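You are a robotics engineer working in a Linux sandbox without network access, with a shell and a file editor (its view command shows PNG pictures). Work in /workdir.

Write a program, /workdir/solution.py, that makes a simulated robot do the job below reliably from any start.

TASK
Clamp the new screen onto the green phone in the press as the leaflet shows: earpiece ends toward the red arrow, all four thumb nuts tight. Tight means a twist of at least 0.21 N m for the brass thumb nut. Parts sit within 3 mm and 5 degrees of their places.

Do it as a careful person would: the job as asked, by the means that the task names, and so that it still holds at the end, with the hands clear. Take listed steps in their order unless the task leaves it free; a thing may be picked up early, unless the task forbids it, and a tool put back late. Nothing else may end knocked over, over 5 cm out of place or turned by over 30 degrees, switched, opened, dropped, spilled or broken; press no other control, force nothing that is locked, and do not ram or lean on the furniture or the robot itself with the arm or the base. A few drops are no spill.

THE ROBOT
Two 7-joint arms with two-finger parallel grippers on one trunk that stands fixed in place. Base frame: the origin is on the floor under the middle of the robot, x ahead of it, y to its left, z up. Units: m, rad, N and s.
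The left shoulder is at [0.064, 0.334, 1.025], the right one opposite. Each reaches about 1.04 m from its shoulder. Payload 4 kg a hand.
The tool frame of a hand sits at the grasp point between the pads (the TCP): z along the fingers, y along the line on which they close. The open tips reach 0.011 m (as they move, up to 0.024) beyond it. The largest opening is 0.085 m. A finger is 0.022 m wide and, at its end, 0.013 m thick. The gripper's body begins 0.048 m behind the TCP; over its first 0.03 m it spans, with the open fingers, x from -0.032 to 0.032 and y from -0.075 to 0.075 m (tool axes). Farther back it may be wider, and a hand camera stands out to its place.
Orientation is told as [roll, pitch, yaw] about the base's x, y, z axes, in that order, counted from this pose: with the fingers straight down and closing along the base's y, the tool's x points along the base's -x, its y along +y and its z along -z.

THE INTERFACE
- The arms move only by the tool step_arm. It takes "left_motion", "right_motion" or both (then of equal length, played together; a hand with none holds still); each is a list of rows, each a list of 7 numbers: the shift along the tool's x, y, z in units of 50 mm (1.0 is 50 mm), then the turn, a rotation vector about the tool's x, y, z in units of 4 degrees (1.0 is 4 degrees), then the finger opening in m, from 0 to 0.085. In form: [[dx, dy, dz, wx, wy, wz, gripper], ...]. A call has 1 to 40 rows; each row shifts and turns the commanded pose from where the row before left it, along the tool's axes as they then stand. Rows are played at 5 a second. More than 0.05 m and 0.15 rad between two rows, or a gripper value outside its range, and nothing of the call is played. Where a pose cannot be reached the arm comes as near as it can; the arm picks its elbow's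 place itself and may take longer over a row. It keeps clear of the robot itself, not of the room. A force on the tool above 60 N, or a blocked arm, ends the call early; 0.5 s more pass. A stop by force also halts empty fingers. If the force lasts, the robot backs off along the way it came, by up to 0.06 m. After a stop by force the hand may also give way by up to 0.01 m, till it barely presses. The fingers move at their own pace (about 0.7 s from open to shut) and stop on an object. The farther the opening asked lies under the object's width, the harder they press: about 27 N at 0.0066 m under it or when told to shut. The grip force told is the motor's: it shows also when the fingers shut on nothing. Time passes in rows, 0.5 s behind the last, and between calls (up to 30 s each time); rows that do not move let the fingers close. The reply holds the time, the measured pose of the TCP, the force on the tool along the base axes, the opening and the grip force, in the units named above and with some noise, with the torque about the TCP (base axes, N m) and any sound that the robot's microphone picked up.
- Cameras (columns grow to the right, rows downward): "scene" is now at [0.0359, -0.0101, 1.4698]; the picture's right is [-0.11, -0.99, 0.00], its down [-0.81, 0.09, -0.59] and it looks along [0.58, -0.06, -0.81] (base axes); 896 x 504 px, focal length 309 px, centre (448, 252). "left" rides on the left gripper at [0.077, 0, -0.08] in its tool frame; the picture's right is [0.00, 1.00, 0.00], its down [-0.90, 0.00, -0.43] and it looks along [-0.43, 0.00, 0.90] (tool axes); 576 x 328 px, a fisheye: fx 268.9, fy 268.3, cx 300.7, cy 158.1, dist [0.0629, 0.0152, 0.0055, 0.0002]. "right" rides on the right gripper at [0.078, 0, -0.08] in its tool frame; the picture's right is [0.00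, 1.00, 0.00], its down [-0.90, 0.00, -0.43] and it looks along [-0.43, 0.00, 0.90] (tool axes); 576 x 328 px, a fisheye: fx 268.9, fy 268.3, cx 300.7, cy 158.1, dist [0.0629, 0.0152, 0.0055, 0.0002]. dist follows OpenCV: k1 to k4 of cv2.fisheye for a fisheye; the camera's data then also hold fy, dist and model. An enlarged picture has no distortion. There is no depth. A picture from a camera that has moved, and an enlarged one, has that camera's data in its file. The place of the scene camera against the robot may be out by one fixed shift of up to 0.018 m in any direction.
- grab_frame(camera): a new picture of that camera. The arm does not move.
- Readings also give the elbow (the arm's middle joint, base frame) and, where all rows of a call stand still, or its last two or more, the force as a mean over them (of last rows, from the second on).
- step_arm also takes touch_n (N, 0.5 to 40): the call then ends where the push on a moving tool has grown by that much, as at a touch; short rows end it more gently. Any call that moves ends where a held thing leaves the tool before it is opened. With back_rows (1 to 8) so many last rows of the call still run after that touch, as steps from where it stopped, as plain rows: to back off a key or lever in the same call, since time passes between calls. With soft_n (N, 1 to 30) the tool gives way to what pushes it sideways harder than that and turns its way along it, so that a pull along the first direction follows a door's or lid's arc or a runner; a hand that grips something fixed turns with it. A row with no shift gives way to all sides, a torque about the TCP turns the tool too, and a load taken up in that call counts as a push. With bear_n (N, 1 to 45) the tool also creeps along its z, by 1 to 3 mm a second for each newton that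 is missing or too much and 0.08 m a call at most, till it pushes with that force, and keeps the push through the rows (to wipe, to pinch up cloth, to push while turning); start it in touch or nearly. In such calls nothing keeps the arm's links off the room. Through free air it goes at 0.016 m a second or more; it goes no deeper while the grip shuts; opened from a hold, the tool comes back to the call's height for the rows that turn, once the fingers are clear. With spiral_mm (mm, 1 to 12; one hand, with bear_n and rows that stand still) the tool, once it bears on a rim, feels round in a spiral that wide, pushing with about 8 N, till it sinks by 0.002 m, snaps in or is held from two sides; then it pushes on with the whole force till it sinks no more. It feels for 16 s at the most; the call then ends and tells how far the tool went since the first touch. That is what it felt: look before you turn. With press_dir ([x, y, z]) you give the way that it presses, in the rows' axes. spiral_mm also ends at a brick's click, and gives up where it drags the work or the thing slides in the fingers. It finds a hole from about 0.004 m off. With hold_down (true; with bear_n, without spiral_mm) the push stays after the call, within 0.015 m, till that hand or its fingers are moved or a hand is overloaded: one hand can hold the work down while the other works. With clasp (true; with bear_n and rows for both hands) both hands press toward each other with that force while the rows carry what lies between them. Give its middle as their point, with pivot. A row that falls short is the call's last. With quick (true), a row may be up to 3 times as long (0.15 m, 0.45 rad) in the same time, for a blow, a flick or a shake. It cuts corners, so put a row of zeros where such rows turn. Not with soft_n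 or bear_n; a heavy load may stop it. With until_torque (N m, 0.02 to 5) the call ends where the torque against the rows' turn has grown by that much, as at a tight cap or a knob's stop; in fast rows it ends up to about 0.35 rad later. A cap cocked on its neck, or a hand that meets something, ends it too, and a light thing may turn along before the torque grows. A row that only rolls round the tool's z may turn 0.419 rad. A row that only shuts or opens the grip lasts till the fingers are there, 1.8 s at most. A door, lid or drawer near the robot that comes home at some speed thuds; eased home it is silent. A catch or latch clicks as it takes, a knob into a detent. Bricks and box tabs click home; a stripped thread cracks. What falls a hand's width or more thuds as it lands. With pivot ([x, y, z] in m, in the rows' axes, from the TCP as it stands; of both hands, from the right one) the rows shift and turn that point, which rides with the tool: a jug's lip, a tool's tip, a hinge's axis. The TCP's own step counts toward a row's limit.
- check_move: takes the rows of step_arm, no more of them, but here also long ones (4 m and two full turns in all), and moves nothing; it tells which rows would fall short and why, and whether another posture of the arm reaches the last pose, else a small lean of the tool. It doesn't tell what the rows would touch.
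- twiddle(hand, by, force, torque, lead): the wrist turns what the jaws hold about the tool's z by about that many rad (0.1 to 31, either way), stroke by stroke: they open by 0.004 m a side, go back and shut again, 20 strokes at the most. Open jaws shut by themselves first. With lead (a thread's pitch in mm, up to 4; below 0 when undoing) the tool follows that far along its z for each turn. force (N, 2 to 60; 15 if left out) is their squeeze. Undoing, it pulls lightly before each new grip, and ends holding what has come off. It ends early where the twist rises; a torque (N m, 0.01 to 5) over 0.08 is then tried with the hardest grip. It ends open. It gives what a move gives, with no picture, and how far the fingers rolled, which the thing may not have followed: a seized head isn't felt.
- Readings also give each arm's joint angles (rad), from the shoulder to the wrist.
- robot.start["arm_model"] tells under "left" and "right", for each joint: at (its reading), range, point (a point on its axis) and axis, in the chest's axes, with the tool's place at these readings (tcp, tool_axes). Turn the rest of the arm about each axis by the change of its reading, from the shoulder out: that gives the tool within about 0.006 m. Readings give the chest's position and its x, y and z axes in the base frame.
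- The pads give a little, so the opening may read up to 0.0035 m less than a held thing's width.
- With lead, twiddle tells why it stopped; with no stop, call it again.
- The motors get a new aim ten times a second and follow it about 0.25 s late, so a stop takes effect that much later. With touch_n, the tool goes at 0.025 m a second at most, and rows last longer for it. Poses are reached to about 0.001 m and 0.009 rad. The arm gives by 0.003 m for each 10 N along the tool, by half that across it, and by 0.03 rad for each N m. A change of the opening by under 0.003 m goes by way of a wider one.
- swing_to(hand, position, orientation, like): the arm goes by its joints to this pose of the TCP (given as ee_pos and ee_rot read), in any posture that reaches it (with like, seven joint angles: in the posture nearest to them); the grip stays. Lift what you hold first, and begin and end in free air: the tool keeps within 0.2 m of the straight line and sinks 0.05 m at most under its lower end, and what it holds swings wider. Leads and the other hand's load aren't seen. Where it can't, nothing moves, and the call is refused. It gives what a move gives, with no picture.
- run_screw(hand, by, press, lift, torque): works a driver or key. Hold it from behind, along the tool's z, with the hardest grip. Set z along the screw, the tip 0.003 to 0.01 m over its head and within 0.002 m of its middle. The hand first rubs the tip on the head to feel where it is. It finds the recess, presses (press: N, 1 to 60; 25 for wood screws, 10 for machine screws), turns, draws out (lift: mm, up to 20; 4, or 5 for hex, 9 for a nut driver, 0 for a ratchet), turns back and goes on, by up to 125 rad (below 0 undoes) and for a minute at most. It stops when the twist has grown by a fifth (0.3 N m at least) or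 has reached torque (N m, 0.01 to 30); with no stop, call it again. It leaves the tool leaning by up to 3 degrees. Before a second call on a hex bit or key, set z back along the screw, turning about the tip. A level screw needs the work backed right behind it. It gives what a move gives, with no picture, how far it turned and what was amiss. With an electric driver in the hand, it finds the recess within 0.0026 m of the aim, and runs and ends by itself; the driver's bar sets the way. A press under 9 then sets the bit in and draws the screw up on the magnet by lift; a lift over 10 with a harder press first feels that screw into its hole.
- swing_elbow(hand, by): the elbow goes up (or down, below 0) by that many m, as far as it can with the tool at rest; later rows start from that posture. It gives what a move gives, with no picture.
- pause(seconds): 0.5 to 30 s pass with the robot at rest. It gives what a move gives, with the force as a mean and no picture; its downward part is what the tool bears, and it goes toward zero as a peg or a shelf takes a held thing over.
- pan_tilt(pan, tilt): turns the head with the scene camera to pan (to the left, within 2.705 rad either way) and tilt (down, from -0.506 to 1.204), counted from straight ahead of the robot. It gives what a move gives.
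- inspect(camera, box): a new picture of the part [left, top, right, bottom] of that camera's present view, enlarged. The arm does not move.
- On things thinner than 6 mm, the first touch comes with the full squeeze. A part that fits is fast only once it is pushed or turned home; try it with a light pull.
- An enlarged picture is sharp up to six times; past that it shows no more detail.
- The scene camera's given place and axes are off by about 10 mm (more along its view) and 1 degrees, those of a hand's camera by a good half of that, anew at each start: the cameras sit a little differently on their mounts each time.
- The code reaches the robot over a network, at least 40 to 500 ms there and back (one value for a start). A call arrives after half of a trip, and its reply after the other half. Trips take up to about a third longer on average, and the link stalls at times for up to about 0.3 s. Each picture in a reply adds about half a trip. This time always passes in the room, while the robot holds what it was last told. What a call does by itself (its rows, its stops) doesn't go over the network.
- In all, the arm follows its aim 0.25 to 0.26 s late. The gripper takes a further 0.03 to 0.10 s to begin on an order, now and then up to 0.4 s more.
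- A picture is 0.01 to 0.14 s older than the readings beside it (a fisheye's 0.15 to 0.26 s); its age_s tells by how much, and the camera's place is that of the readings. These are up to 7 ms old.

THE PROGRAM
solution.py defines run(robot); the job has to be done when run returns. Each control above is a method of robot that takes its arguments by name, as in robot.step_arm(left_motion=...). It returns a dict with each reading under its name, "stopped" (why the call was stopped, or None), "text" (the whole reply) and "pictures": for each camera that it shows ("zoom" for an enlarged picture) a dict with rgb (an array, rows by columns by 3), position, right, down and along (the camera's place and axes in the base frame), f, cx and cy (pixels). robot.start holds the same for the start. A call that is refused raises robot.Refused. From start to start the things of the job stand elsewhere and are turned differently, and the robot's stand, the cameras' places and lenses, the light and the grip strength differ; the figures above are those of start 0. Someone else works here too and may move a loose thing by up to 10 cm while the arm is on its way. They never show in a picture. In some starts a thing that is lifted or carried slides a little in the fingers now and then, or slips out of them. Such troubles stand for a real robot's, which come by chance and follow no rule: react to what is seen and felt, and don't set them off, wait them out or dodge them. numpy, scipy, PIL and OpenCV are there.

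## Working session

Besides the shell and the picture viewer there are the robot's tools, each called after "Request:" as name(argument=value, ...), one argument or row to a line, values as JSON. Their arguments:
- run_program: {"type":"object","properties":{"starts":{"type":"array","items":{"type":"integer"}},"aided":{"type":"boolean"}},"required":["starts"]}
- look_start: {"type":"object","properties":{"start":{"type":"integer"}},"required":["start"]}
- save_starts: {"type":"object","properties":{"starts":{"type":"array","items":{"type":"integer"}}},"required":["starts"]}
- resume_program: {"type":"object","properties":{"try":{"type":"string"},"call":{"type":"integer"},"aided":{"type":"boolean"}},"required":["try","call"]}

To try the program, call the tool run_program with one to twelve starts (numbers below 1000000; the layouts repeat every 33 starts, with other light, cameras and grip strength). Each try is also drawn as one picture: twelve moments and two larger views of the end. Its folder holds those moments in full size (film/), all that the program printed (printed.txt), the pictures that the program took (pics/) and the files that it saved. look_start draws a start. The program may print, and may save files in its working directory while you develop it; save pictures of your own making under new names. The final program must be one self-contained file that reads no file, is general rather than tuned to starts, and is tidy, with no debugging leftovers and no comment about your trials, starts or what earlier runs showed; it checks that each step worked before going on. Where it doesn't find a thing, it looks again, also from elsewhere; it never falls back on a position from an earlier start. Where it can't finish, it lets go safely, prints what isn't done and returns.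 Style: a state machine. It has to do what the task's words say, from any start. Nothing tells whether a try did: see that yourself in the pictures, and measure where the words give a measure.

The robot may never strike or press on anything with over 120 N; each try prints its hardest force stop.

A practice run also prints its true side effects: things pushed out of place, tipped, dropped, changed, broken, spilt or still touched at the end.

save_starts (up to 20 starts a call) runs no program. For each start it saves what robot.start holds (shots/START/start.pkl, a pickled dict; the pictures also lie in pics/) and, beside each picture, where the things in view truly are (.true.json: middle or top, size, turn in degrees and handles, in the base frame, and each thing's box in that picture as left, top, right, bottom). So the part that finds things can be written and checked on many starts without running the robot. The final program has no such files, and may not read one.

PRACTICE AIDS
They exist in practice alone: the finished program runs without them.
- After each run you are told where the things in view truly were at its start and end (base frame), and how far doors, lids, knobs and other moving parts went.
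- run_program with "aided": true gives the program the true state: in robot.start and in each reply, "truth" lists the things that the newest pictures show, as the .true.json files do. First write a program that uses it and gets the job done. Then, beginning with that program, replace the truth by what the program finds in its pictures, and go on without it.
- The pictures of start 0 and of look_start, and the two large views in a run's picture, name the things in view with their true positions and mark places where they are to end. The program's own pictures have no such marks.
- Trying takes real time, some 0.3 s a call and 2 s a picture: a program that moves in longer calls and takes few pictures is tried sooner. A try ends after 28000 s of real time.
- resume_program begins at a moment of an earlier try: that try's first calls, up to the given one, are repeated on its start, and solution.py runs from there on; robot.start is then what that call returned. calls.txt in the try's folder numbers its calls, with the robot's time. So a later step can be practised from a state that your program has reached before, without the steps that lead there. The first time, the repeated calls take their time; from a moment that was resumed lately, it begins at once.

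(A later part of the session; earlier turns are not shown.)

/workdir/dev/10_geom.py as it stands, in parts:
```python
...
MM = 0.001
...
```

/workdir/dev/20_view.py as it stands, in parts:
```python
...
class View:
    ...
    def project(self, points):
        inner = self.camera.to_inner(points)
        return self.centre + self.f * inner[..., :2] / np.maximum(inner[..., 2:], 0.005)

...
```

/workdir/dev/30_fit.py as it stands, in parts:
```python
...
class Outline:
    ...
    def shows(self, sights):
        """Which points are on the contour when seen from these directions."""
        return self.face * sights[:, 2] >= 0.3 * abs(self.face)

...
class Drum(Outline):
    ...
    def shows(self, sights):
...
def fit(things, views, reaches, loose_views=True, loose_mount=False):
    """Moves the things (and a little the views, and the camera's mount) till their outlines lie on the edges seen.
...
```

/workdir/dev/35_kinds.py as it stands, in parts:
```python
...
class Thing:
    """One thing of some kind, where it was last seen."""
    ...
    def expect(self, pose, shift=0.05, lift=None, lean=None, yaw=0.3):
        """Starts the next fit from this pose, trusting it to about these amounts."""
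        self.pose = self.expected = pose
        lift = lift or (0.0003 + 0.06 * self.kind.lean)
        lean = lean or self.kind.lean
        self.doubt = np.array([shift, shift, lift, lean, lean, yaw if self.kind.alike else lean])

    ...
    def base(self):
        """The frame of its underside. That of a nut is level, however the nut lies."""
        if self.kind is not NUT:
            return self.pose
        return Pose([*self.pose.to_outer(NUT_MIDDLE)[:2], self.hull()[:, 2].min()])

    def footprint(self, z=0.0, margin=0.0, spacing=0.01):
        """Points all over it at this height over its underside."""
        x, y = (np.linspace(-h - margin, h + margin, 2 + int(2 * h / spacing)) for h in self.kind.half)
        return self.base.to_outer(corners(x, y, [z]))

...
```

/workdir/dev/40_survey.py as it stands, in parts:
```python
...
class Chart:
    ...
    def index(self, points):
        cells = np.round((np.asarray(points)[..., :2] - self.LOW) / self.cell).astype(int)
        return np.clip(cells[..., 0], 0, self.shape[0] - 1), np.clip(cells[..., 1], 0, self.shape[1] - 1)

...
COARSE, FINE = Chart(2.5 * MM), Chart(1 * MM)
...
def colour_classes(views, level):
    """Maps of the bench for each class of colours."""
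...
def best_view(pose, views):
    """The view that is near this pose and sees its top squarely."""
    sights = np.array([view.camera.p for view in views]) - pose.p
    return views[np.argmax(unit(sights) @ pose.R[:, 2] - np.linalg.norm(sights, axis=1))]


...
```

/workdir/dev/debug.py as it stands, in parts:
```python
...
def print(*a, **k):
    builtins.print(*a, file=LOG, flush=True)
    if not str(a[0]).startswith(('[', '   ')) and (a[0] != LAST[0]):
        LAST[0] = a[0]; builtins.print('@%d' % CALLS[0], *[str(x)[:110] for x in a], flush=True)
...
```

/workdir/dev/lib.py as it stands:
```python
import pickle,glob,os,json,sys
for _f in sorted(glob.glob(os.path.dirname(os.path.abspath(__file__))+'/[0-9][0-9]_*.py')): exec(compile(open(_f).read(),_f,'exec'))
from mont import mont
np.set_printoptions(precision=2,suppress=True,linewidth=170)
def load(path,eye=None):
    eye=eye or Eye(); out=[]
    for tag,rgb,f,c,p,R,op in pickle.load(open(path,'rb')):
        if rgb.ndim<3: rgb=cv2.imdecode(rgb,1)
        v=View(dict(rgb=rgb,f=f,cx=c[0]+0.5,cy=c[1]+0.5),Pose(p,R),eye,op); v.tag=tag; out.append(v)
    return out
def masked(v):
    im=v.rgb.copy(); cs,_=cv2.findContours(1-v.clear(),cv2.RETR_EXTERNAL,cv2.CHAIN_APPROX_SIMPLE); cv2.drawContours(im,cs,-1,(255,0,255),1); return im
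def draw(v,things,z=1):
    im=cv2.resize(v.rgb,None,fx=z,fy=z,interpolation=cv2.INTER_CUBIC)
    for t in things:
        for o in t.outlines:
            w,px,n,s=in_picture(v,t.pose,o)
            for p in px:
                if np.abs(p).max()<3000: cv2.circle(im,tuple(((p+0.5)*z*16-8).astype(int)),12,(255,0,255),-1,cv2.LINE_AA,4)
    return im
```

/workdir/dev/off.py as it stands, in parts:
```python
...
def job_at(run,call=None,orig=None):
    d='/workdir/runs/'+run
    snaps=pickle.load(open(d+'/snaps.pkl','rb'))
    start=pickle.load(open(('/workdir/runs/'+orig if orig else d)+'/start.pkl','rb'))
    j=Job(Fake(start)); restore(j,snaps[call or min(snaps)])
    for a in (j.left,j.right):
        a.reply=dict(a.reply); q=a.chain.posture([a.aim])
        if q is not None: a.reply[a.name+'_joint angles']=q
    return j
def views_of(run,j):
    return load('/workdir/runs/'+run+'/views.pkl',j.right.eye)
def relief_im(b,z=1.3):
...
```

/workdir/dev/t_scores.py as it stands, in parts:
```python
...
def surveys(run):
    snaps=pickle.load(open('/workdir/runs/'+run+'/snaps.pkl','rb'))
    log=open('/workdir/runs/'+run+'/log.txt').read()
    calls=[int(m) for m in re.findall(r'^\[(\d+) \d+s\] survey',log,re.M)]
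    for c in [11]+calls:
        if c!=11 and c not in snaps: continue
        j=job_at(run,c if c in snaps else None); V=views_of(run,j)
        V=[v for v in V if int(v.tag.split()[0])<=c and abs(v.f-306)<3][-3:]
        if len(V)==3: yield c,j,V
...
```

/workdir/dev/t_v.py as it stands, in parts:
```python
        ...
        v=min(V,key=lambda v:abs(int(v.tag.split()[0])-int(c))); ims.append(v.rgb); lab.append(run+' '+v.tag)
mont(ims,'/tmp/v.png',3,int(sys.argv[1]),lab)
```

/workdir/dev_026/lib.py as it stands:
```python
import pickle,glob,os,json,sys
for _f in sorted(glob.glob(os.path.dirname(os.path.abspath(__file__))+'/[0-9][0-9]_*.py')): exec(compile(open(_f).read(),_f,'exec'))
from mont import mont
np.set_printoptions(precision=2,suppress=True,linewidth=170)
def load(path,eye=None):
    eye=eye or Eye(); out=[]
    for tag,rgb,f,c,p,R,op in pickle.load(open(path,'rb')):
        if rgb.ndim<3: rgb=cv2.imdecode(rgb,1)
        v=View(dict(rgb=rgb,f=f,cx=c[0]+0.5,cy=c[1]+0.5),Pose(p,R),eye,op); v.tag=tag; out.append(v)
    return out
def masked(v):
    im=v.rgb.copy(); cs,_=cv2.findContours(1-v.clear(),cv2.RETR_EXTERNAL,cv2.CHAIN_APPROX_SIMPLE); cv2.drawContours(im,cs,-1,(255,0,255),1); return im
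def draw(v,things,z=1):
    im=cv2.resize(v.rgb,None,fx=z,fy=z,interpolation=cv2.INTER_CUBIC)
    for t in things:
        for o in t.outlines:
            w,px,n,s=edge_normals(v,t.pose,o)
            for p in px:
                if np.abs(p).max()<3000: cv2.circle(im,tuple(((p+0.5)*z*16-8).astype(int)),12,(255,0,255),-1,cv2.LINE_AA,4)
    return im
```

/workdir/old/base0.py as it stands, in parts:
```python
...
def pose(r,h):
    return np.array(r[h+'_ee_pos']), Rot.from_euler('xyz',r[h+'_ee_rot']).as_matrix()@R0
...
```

```bash
cd /workdir/dev && cat > t_tmp.py <<'E'
from off import *
import re,time
ims=[]
for run in sys.argv[1:]:
    d='/workdir/runs/'+run
    snaps=pickle.load(open(d+'/snaps.pkl','rb'))
    calls=[int(m) for m in re.findall(r'^\[(\d+) \d+s\] survey',open(d+'/log.txt').read(),re.M)]
    AV=load(d+'/views.pkl')
    for c in calls:
        if c not in snaps: continue
        j=job_at(run,c); b=j.bench
        if len(b.stack)<5: continue
        V=[v for v in AV if int(v.tag.split()[0])<=c][-3:]
        for v in V: v.eye=j.right.eye
        cl=colour_classes(V,b.level)
        s=''
        for t in b.loose:
            f=Thing(t.kind,t.pose); f.expect(t.pose); vs=[v for v in V if v.shows(f.footprint()).mean()>0.7]
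            if vs: fit([f],vs,np.array([3,2,2])*MM,loose_views=False)
            i=COARSE.index(t.base.p); br=cl['brass'][i[0]-5:i[0]+6,i[1]-5:i[1]+6].mean()
            s+=' | %s t%.0f m%.2f br%.2f'%((t.base.p*1e3).round(),t.pose.tilt,f.match,br)
            if run.endswith('36') and c in (193,429,447): v=best_view(t.pose,vs); im=draw(v,[t],3); p=(v.project(t.pose.p)*3).astype(int); ims.append(cv2.resize(im[max(p[1]-150,0):p[1]+150,max(p[0]-150,0):p[0]+150],(300,300)))
        print(run,c,s)
cv2.imwrite('/tmp/v.png',np.hstack(ims)[:,:,::-1])
E
python3 t_tmp.py 041_start36 041_start39 041_start33 041_start40 041_start45 041_start49
```

```text
041_start36 193  | [ 494. -435.  740.] t0 m0.96 br0.83 | [ 503. -517.  740.] t1 m0.92 br0.87 | [ 450. -236.  737.] t89 m0.65 br0.00
041_start36 209  | [ 503. -517.  740.] t1 m0.87 br0.84 | [ 448. -235.  736.] t91 m0.64 br0.00 | [ 494. -436.  740.] t0 m0.97 br0.84
041_start36 290  | [ 525. -357.  740.] t0 m0.64 br0.84
041_start36 304  | [ 483. -391.  740.] t0 m0.82 br0.89
041_start36 326 
041_start36 333  | [ 449. -237.  736.] t90 m0.62 br0.00 | [ 484. -385.  740.] t0 m0.81 br0.86
041_start36 422 
041_start36 429  | [ 590. -279.  746.] t0 m0.63 br0.75
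041_start36 440 
041_start36 447  | [ 471. -287.  743.] t0 m0.66 br0.75
041_start36 458 
041_start36 465 
041_start36 472 
041_start36 479  | [ 472. -286.  743.] t0 m0.66 br0.78
041_start36 490 
041_start36 497  | [ 589. -279.  746.] t0 m0.63 br0.75
041_start36 508 
041_start39 227  | [ 443. -209.  740.] t1 m0.86 br0.88 | [ 529. -485.  740.] t1 m0.93 br0.90 | [ 438. -494.  740.] t2 m0.88 br0.90 | [ 664. -163.  747.] t1 m0.76 br0.81
041_start39 373  | [ 664. -165.  752.] t179 m0.73 br0.98 | [ 615. -243.  779.] t19 m0.90 br0.57
041_start39 440  | [ 664. -162.  752.] t20 m0.75 br0.98
041_start39 488  | [ 674. -160.  752.] t170 m0.81 br0.89
041_start39 552  | [579. -68. 743.] t0 m0.92 br0.69
041_start39 575  | [ 499. -194.  743.] t89 m0.69 br0.00
041_start39 586  | [ 499. -195.  738.] t90 m0.68 br0.00
041_start39 593  | [ 639. -279.  747.] t0 m0.68 br0.75
041_start39 604  | [ 563. -158.  748.] t20 m0.87 br0.52
041_start39 624  | [ 521. -287.  743.] t0 m0.66 br0.80
041_start39 635  | [ 565. -161.  748.] t0 m0.79 br0.44
041_start33 206  | [ 470. -421.  740.] t2 m0.90 br0.78 | [ 468. -203.  740.] t1 m0.87 br0.91 | [ 467. -347.  740.] t1 m0.87 br0.79 | [ 709. -132.  740.] t0 m0.74 br0.88
041_start33 276  | [ 470. -420.  740.] t2 m0.90 br0.82 | [ 708. -132.  740.] t179 m0.76 br0.91 | [ 484. -302.  740.] t0 m0.90 br0.86
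041_start33 339  | [ 708. -131.  740.] t179 m0.73 br0.92 | [ 544. -404.  740.] t0 m0.83 br0.84
041_start33 384  | [ 544. -402.  740.] t179 m0.69 br0.91 | [580.  35. 743.] t180 m0.87 br0.60
041_start33 444  | [580.  35. 743.] t180 m0.79 br0.55 | [ 614. -135.  778.] t20 m0.78 br0.40
041_start33 545  | [543. -67. 743.] t91 m0.86 br0.75
041_start40 209  | [ 456. -230.  740.] t4 m0.92 br0.83 | [ 538. -354.  740.] t2 m0.87 br0.83 | [ 450. -343.  740.] t2 m0.89 br0.80 | [ 635. -132.  781.] t0 m0.87 br0.48
041_start40 277  | [ 538. -355.  740.] t2 m0.89 br0.85 | [ 450. -343.  740.] t2 m0.89 br0.80 | [ 453. -204.  740.] t0 m0.85 br0.87
041_start40 345  | [ 453. -204.  740.] t179 m0.80 br0.86 | [ 598. -267.  740.] t0 m0.81 br0.84
041_start45 172  | [ 518. -449.  740.] t1 m0.92 br0.88 | [ 482. -378.  740.] t0 m0.95 br0.81 | [ 533. -306.  740.] t1 m0.89 br0.81 | [ 692. -136.  740.] t0 m0.86 br0.94
041_start45 235  | [ 518. -450.  740.] t1 m0.91 br0.84 | [ 482. -379.  740.] t0 m0.96 br0.79 | [ 547. -248.  740.] t0 m0.78 br0.70
041_start45 321  | [ 547. -248.  740.] t180 m0.68 br0.74 | [ 618. -215.  779.] t0 m0.92 br0.69
041_start45 423  | [548. -80. 743.] t1 m0.93 br0.73
041_start49 156  | [ 492. -427.  740.] t1 m0.97 br0.84 | [ 444. -261.  740.] t2 m0.91 br0.82 | [ 452. -319.  740.] t1 m0.89 br0.83 | [ 702. -189.  740.] t0 m0.81 br0.92
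041_start49 229  | [ 493. -427.  740.] t1 m0.96 br0.83 | [ 702. -190.  740.] t179 m0.76 br0.91 | [ 501. -246.  740.] t1 m0.65 br0.77
041_start49 306  | [579.  34. 743.] t180 m0.85 br0.73 | [ 501. -246.  740.] t154 m0.80 br0.93
041_start49 319  | [580.  33. 743.] t180 m0.86 br0.77 | [ 502. -246.  740.] t154 m0.83 br0.92
041_start49 413  | [579.  34. 743.] t180 m0.83 br0.74 | [ 627. -166.  779.] t19 m0.76 br0.54
041_start49 514  | [589. -62. 743.] t0 m0.89 br0.76
```

View /tmp/v.png

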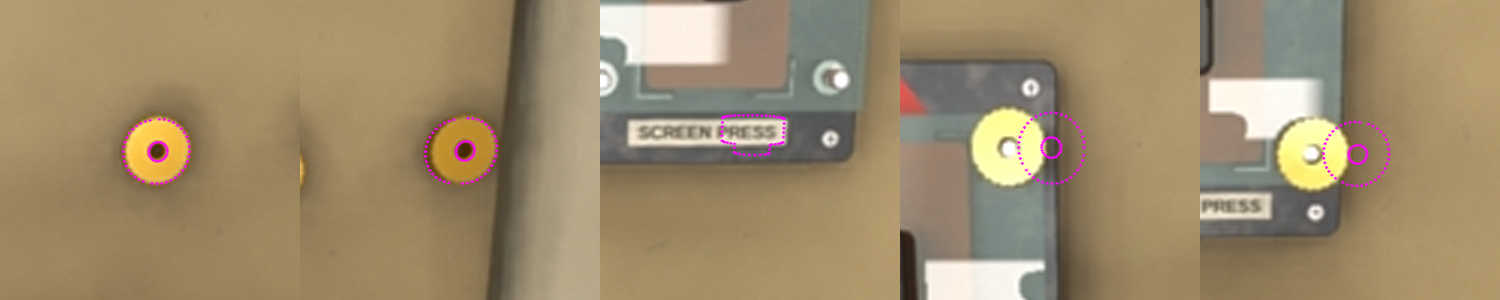

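```bash
cd /workdir/dev; ls; wc -l [0-9]*.py; cat 50_arm.py
```

```text
10_geom.py
20_view.py
30_fit.py
35_kinds.py
40_survey.py
45_bench.py
50_arm.py
55_plan.py
70_job.py
L
_resume.py
_stop.py
build.sh
cal12.pkl
cal8.pkl
debug.py
ed.py
lib.py
m_dims.py
m_map.py
m_parts.py
m_parts2.py
m_press.py
m_press2.py
m_rack.py
m_tab.py
mont.py
off.py
resume.py
t_back.py
t_back2.py
t_cal.py
t_cal2.py
t_choose.py
t_collect.py
t_detect.py
t_ends.py
t_find.py
t_first.py
t_hand.py
t_hand2.py
t_hard.py
t_meet.py
t_meet2.py
t_noway.py
t_nut.py
t_nut3.py
t_nut4.py
t_nut5.py
t_nutplan.py
t_plan.py
t_plate.py
t_scores.py
t_survey.py
t_tmp.py
t_top.py
t_unused.py
t_v.py
x_bear.py
x_chaos.py
x_drag.py
x_drop.py
x_flip.py
x_nut.py
x_nutchaos.py
x_roll.py
x_scr.py
x_swing.py
x_tol.py
x_torque.py
    82 10_geom.py
   110 20_view.py
   203 30_fit.py
   193 35_kinds.py
   187 40_survey.py
   185 45_bench.py
   204 50_arm.py
   365 55_plan.py
   546 70_job.py
  2075 total

# ---------------------------------------------------------------- the arms

UPPER_ARM, FOREARM, HAND_LENGTH = 0.4208, 0.3144, 0.3095
WIDE = 0.085
ELBOW_ROOM = 0.10


class Setback(Exception):
    """A step did not work out."""


def require(condition, complaint):
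    if not condition:
        raise Setback(complaint)


def facing(yaw, pitch=0.0, roll=0.0):
    """Tool axes: fingers down and the camera behind them (toward the robot) at yaw 0."""
    return turn("z", yaw) @ turn("y", pitch) @ turn("x", roll) @ DOWNWARD


class Chain:
    """The joints of one arm, for choosing postures with the elbow up."""

    def __init__(self, model, chest):
        self.at = np.array(model["at"])
        self.points = np.array(model["point"]) + chest
        self.axes = unit(np.array(model["axis"], float))
        self.limits = np.array(model["range"])
        self.tool = Pose(np.array(model["tcp"]) + chest, np.array(model["tool_axes"]).T)
        self.shoulder = np.r_[self.points[0, :2], self.points[1, 2]]

    def forward(self, angles):
        frame, points, axes = Pose(), [], []
        turns = spin(self.axes * (angles - self.at)[:, None])
        for point, axis, R in zip(self.points, self.axes, turns):
            points.append(frame.to_outer(point))
            axes.append(frame.R @ axis)
            frame = frame @ Pose(point - R @ point, R)
        return frame @ self.tool, np.array(points), np.array(axes)

    def solve(self, goal, seed, swivel):
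        angles = np.array(seed, float)
        for _ in range(60):
            tool, points, axes = self.forward(angles)
            error = np.r_[tool.step_to(goal), swivel - angles[2]]
            if np.abs(error).max() < 5e-4:
                return angles
            jacobian = np.vstack([np.cross(axes, tool.p - points).T, axes.T, np.eye(7)[2]])
            step = jacobian.T @ np.linalg.solve(jacobian @ jacobian.T + 1e-4 * np.eye(7), error)
            angles += step * min(1.0, 0.5 / np.abs(step).max())
        return None

    def stretch(self, p, R):
        """The share of the arm's full length that these tool poses take."""
        return np.linalg.norm(p - HAND_LENGTH * R[..., 2] - self.shoulder, axis=-1) / (UPPER_ARM + FOREARM)

    def posture(self, goals, wall=-np.inf):
        """Joint angles for the first goal from which the others follow, the elbow off the wall; or None."""
        toward = goals[0].p - self.shoulder
        seed = [np.arctan2(toward[1], toward[0]) * self.axes[0, 2], 0.6, 0, 1.3, 0, 1.2, 0]
        for swivel in (0.0, 0.35, -0.35, 0.7, -0.7):
            path = [self.solve(goals[0], seed, swivel)]
            if path[0] is None:
                return None
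            path[0][6] = np.radians(wrap(np.degrees(path[0][6])))
            for goal in goals[1:]:
                if path[-1] is not None:
                    path.append(self.solve(goal, path[-1], swivel))
            if (path[-1] is not None and self.forward(path[0])[1][3, 1] > wall + ELBOW_ROOM
                    and np.all((path > self.limits[:, 0] + 0.1) & (path < self.limits[:, 1] - 0.1))):
                return path[0]
        return None


class Arm:
    """One arm, its gripper and its camera. It keeps track of the commanded pose."""

    def __init__(self, robot, name):
        self.robot, self.name = robot, name
        self.reply = robot.start
        self.chain = Chain(robot.start["arm_model"][name], np.array(robot.start["chest position"]))
        self.lens = robot.start["pictures"][name]
        self.eye = Eye()
        self.aim = self.measured
        self.opening = WIDE

    def reading(self, what):
        return self.reply[f"{self.name}_{what}"]

    @property
    def measured(self):
        return Pose(self.reading("ee_pos"), Rotation.from_euler("xyz", self.reading("ee_rot")).as_matrix() @ DOWNWARD)

    @property
    def joints(self):
        return np.array(self.reading("joint angles"))

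    @property
    def width(self):
        return self.reading("gripper_width")

    def rows(self, start, goal, pace):
        """The rows of a straight line, none longer than `pace`."""
        step = start.step_to(goal)
        count = int(max(1, np.ceil(np.linalg.norm(step[:3]) / pace), np.ceil(np.linalg.norm(step[3:]) / 0.12)))
        rows = []
        for i in range(count):
            R = start.nudged(step * i / count).R
            rows.append([*(R.T @ step[:3] / count / 0.05), *(np.degrees(R.T @ step[3:] / count) / 4), self.opening])
        return rows

    def play(self, rows, **options):
        rows = [[float(value) for value in row] for row in rows]
        for first in range(0, len(rows), 40):
            self.reply = self.robot.step_arm(**{f"{self.name}_motion": rows[first:first + 40]}, **options)
            if self.reply["stopped"]:
                return False
        return True

    def still(self, count):
        return [[0, 0, 0, 0, 0, 0, self.opening]] * count

    def move(self, *goals, pace=0.04, rest=1, **options):
        """Straight lines through the goals. Tells whether the last one was reached."""
        lines = list(zip([self.aim, *goals], goals))
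        rows = [row for start, goal in lines for row in self.rows(start, goal, pace)]
        arrived = self.play(rows + self.still(rest), **options) and "out of reach" not in self.reply["text"]
        self.aim = goals[-1] if arrived else self.stopped_on(lines)
        return arrived

    def stopped_on(self, lines):
        """The commanded pose after a stop: it lies on the lines, as far along as the tool got."""
        lever = np.array([1, 1, 1, 0.1, 0.1, 0.1])
        aim, least = self.measured, 4 * MM
        for start, goal in lines:
            line, gone = start.step_to(goal) * lever, start.step_to(self.measured) * lever
            along = line * np.clip(gone @ line / max(line @ line, 1e-12), 0, 1)
            if np.linalg.norm(gone - along) <= least:
                aim, least = start.nudged(along / lever), np.linalg.norm(gone - along)
        return aim

    def bear(self, *goals, force):
        """Goes through the goals while pressing straight down."""
        self.move(*goals, pace=0.003, bear_n=force, press_dir=(self.aim.R.T @ -UP).tolist())
        self.aim = self.aim.shifted((self.measured.p[2] - self.aim.p[2]) * UP)

    def twiddle(self, by, lead, torque):
        """Screws down what lies between the fingers. Tells the twist at which it stopped (0: it did not)."""
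        self.reply = self.robot.twiddle(hand=self.name, by=float(by), lead=lead / MM, torque=torque)
        self.aim, self.opening = self.measured, min(self.width, WIDE)
        why = self.reply["stopped"] or ""
        told = re.search(r"about (\d+\.\d+) N m", why)
        return torque if "torque asked for" in why else float(told.group(1)) if told else 0.0

    def swing(self, goal, like=None):
        """Goes to the goal by the joints. Tells whether the arm can."""
        like = self.chain.posture([goal]) if like is None else like
        if like is None:
            return False
        angles = Rotation.from_matrix(goal.R @ DOWNWARD).as_euler("xyz")
        try:
            self.reply = self.robot.swing_to(hand=self.name, position=goal.p.tolist(),
                                             orientation=angles.tolist(), like=like.tolist())
        except self.robot.Refused:
            return False
        self.aim = self.measured if self.reply["stopped"] else goal
        require(not self.reply["stopped"], self.reply["stopped"])
        return True

    def grip(self, opening):
        self.opening = opening
        self.play(self.still(1))

    def look(self, points):
        """An enlarged picture that takes in these points."""
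        inner = (self.aim @ self.eye.mount).to_inner(points)
        across = np.hypot(inner[:, 0], inner[:, 1])
        angle = np.arctan2(across, inner[:, 2])
        bent = angle * np.polyval([*self.lens["dist"][::-1], 1.0], angle ** 2)
        pixels = inner[:, :2] * (self.lens["f"] * bent / np.maximum(across, 1e-9))[:, None]
        pixels += (self.lens["cx"], self.lens["cy"])
        height, width = self.lens["rgb"].shape[:2]
        low = np.clip(pixels.min(0), 0, (width - 40, height - 40))
        high = np.clip(pixels.max(0), low + 40, (width, height))
        return self.enlarge([*low, *high])

    def enlarge(self, box):
        """An enlarged picture; its tool pose is a blend of the camera's data, the reading and the command."""
        picture = self.robot.inspect(camera=self.name, box=[int(v) for v in box])["pictures"]["zoom"]
        axes = Rotation.from_matrix(np.array([picture["right"], picture["down"], picture["along"]]).T).as_matrix()
        by_camera = Pose(picture["position"], axes) @ LENS.inverse()
        tool = by_camera.nudged(by_camera.step_to(self.measured) / 2)
        tool = tool.shifted(0.4 * (self.aim.p - tool.p))
        return View(picture, tool, self.eye, self.width)


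def viewpoint(target, distance, R, below=0.0):
    """The tool pose with axes R whose camera has the target this far ahead (and `below` rad down)."""
    camera = R @ LENS.R
    place = np.array(target) - distance * (camera @ (0, np.sin(below), np.cos(below)))
    return Pose(place - R @ LENS.p, R)
```

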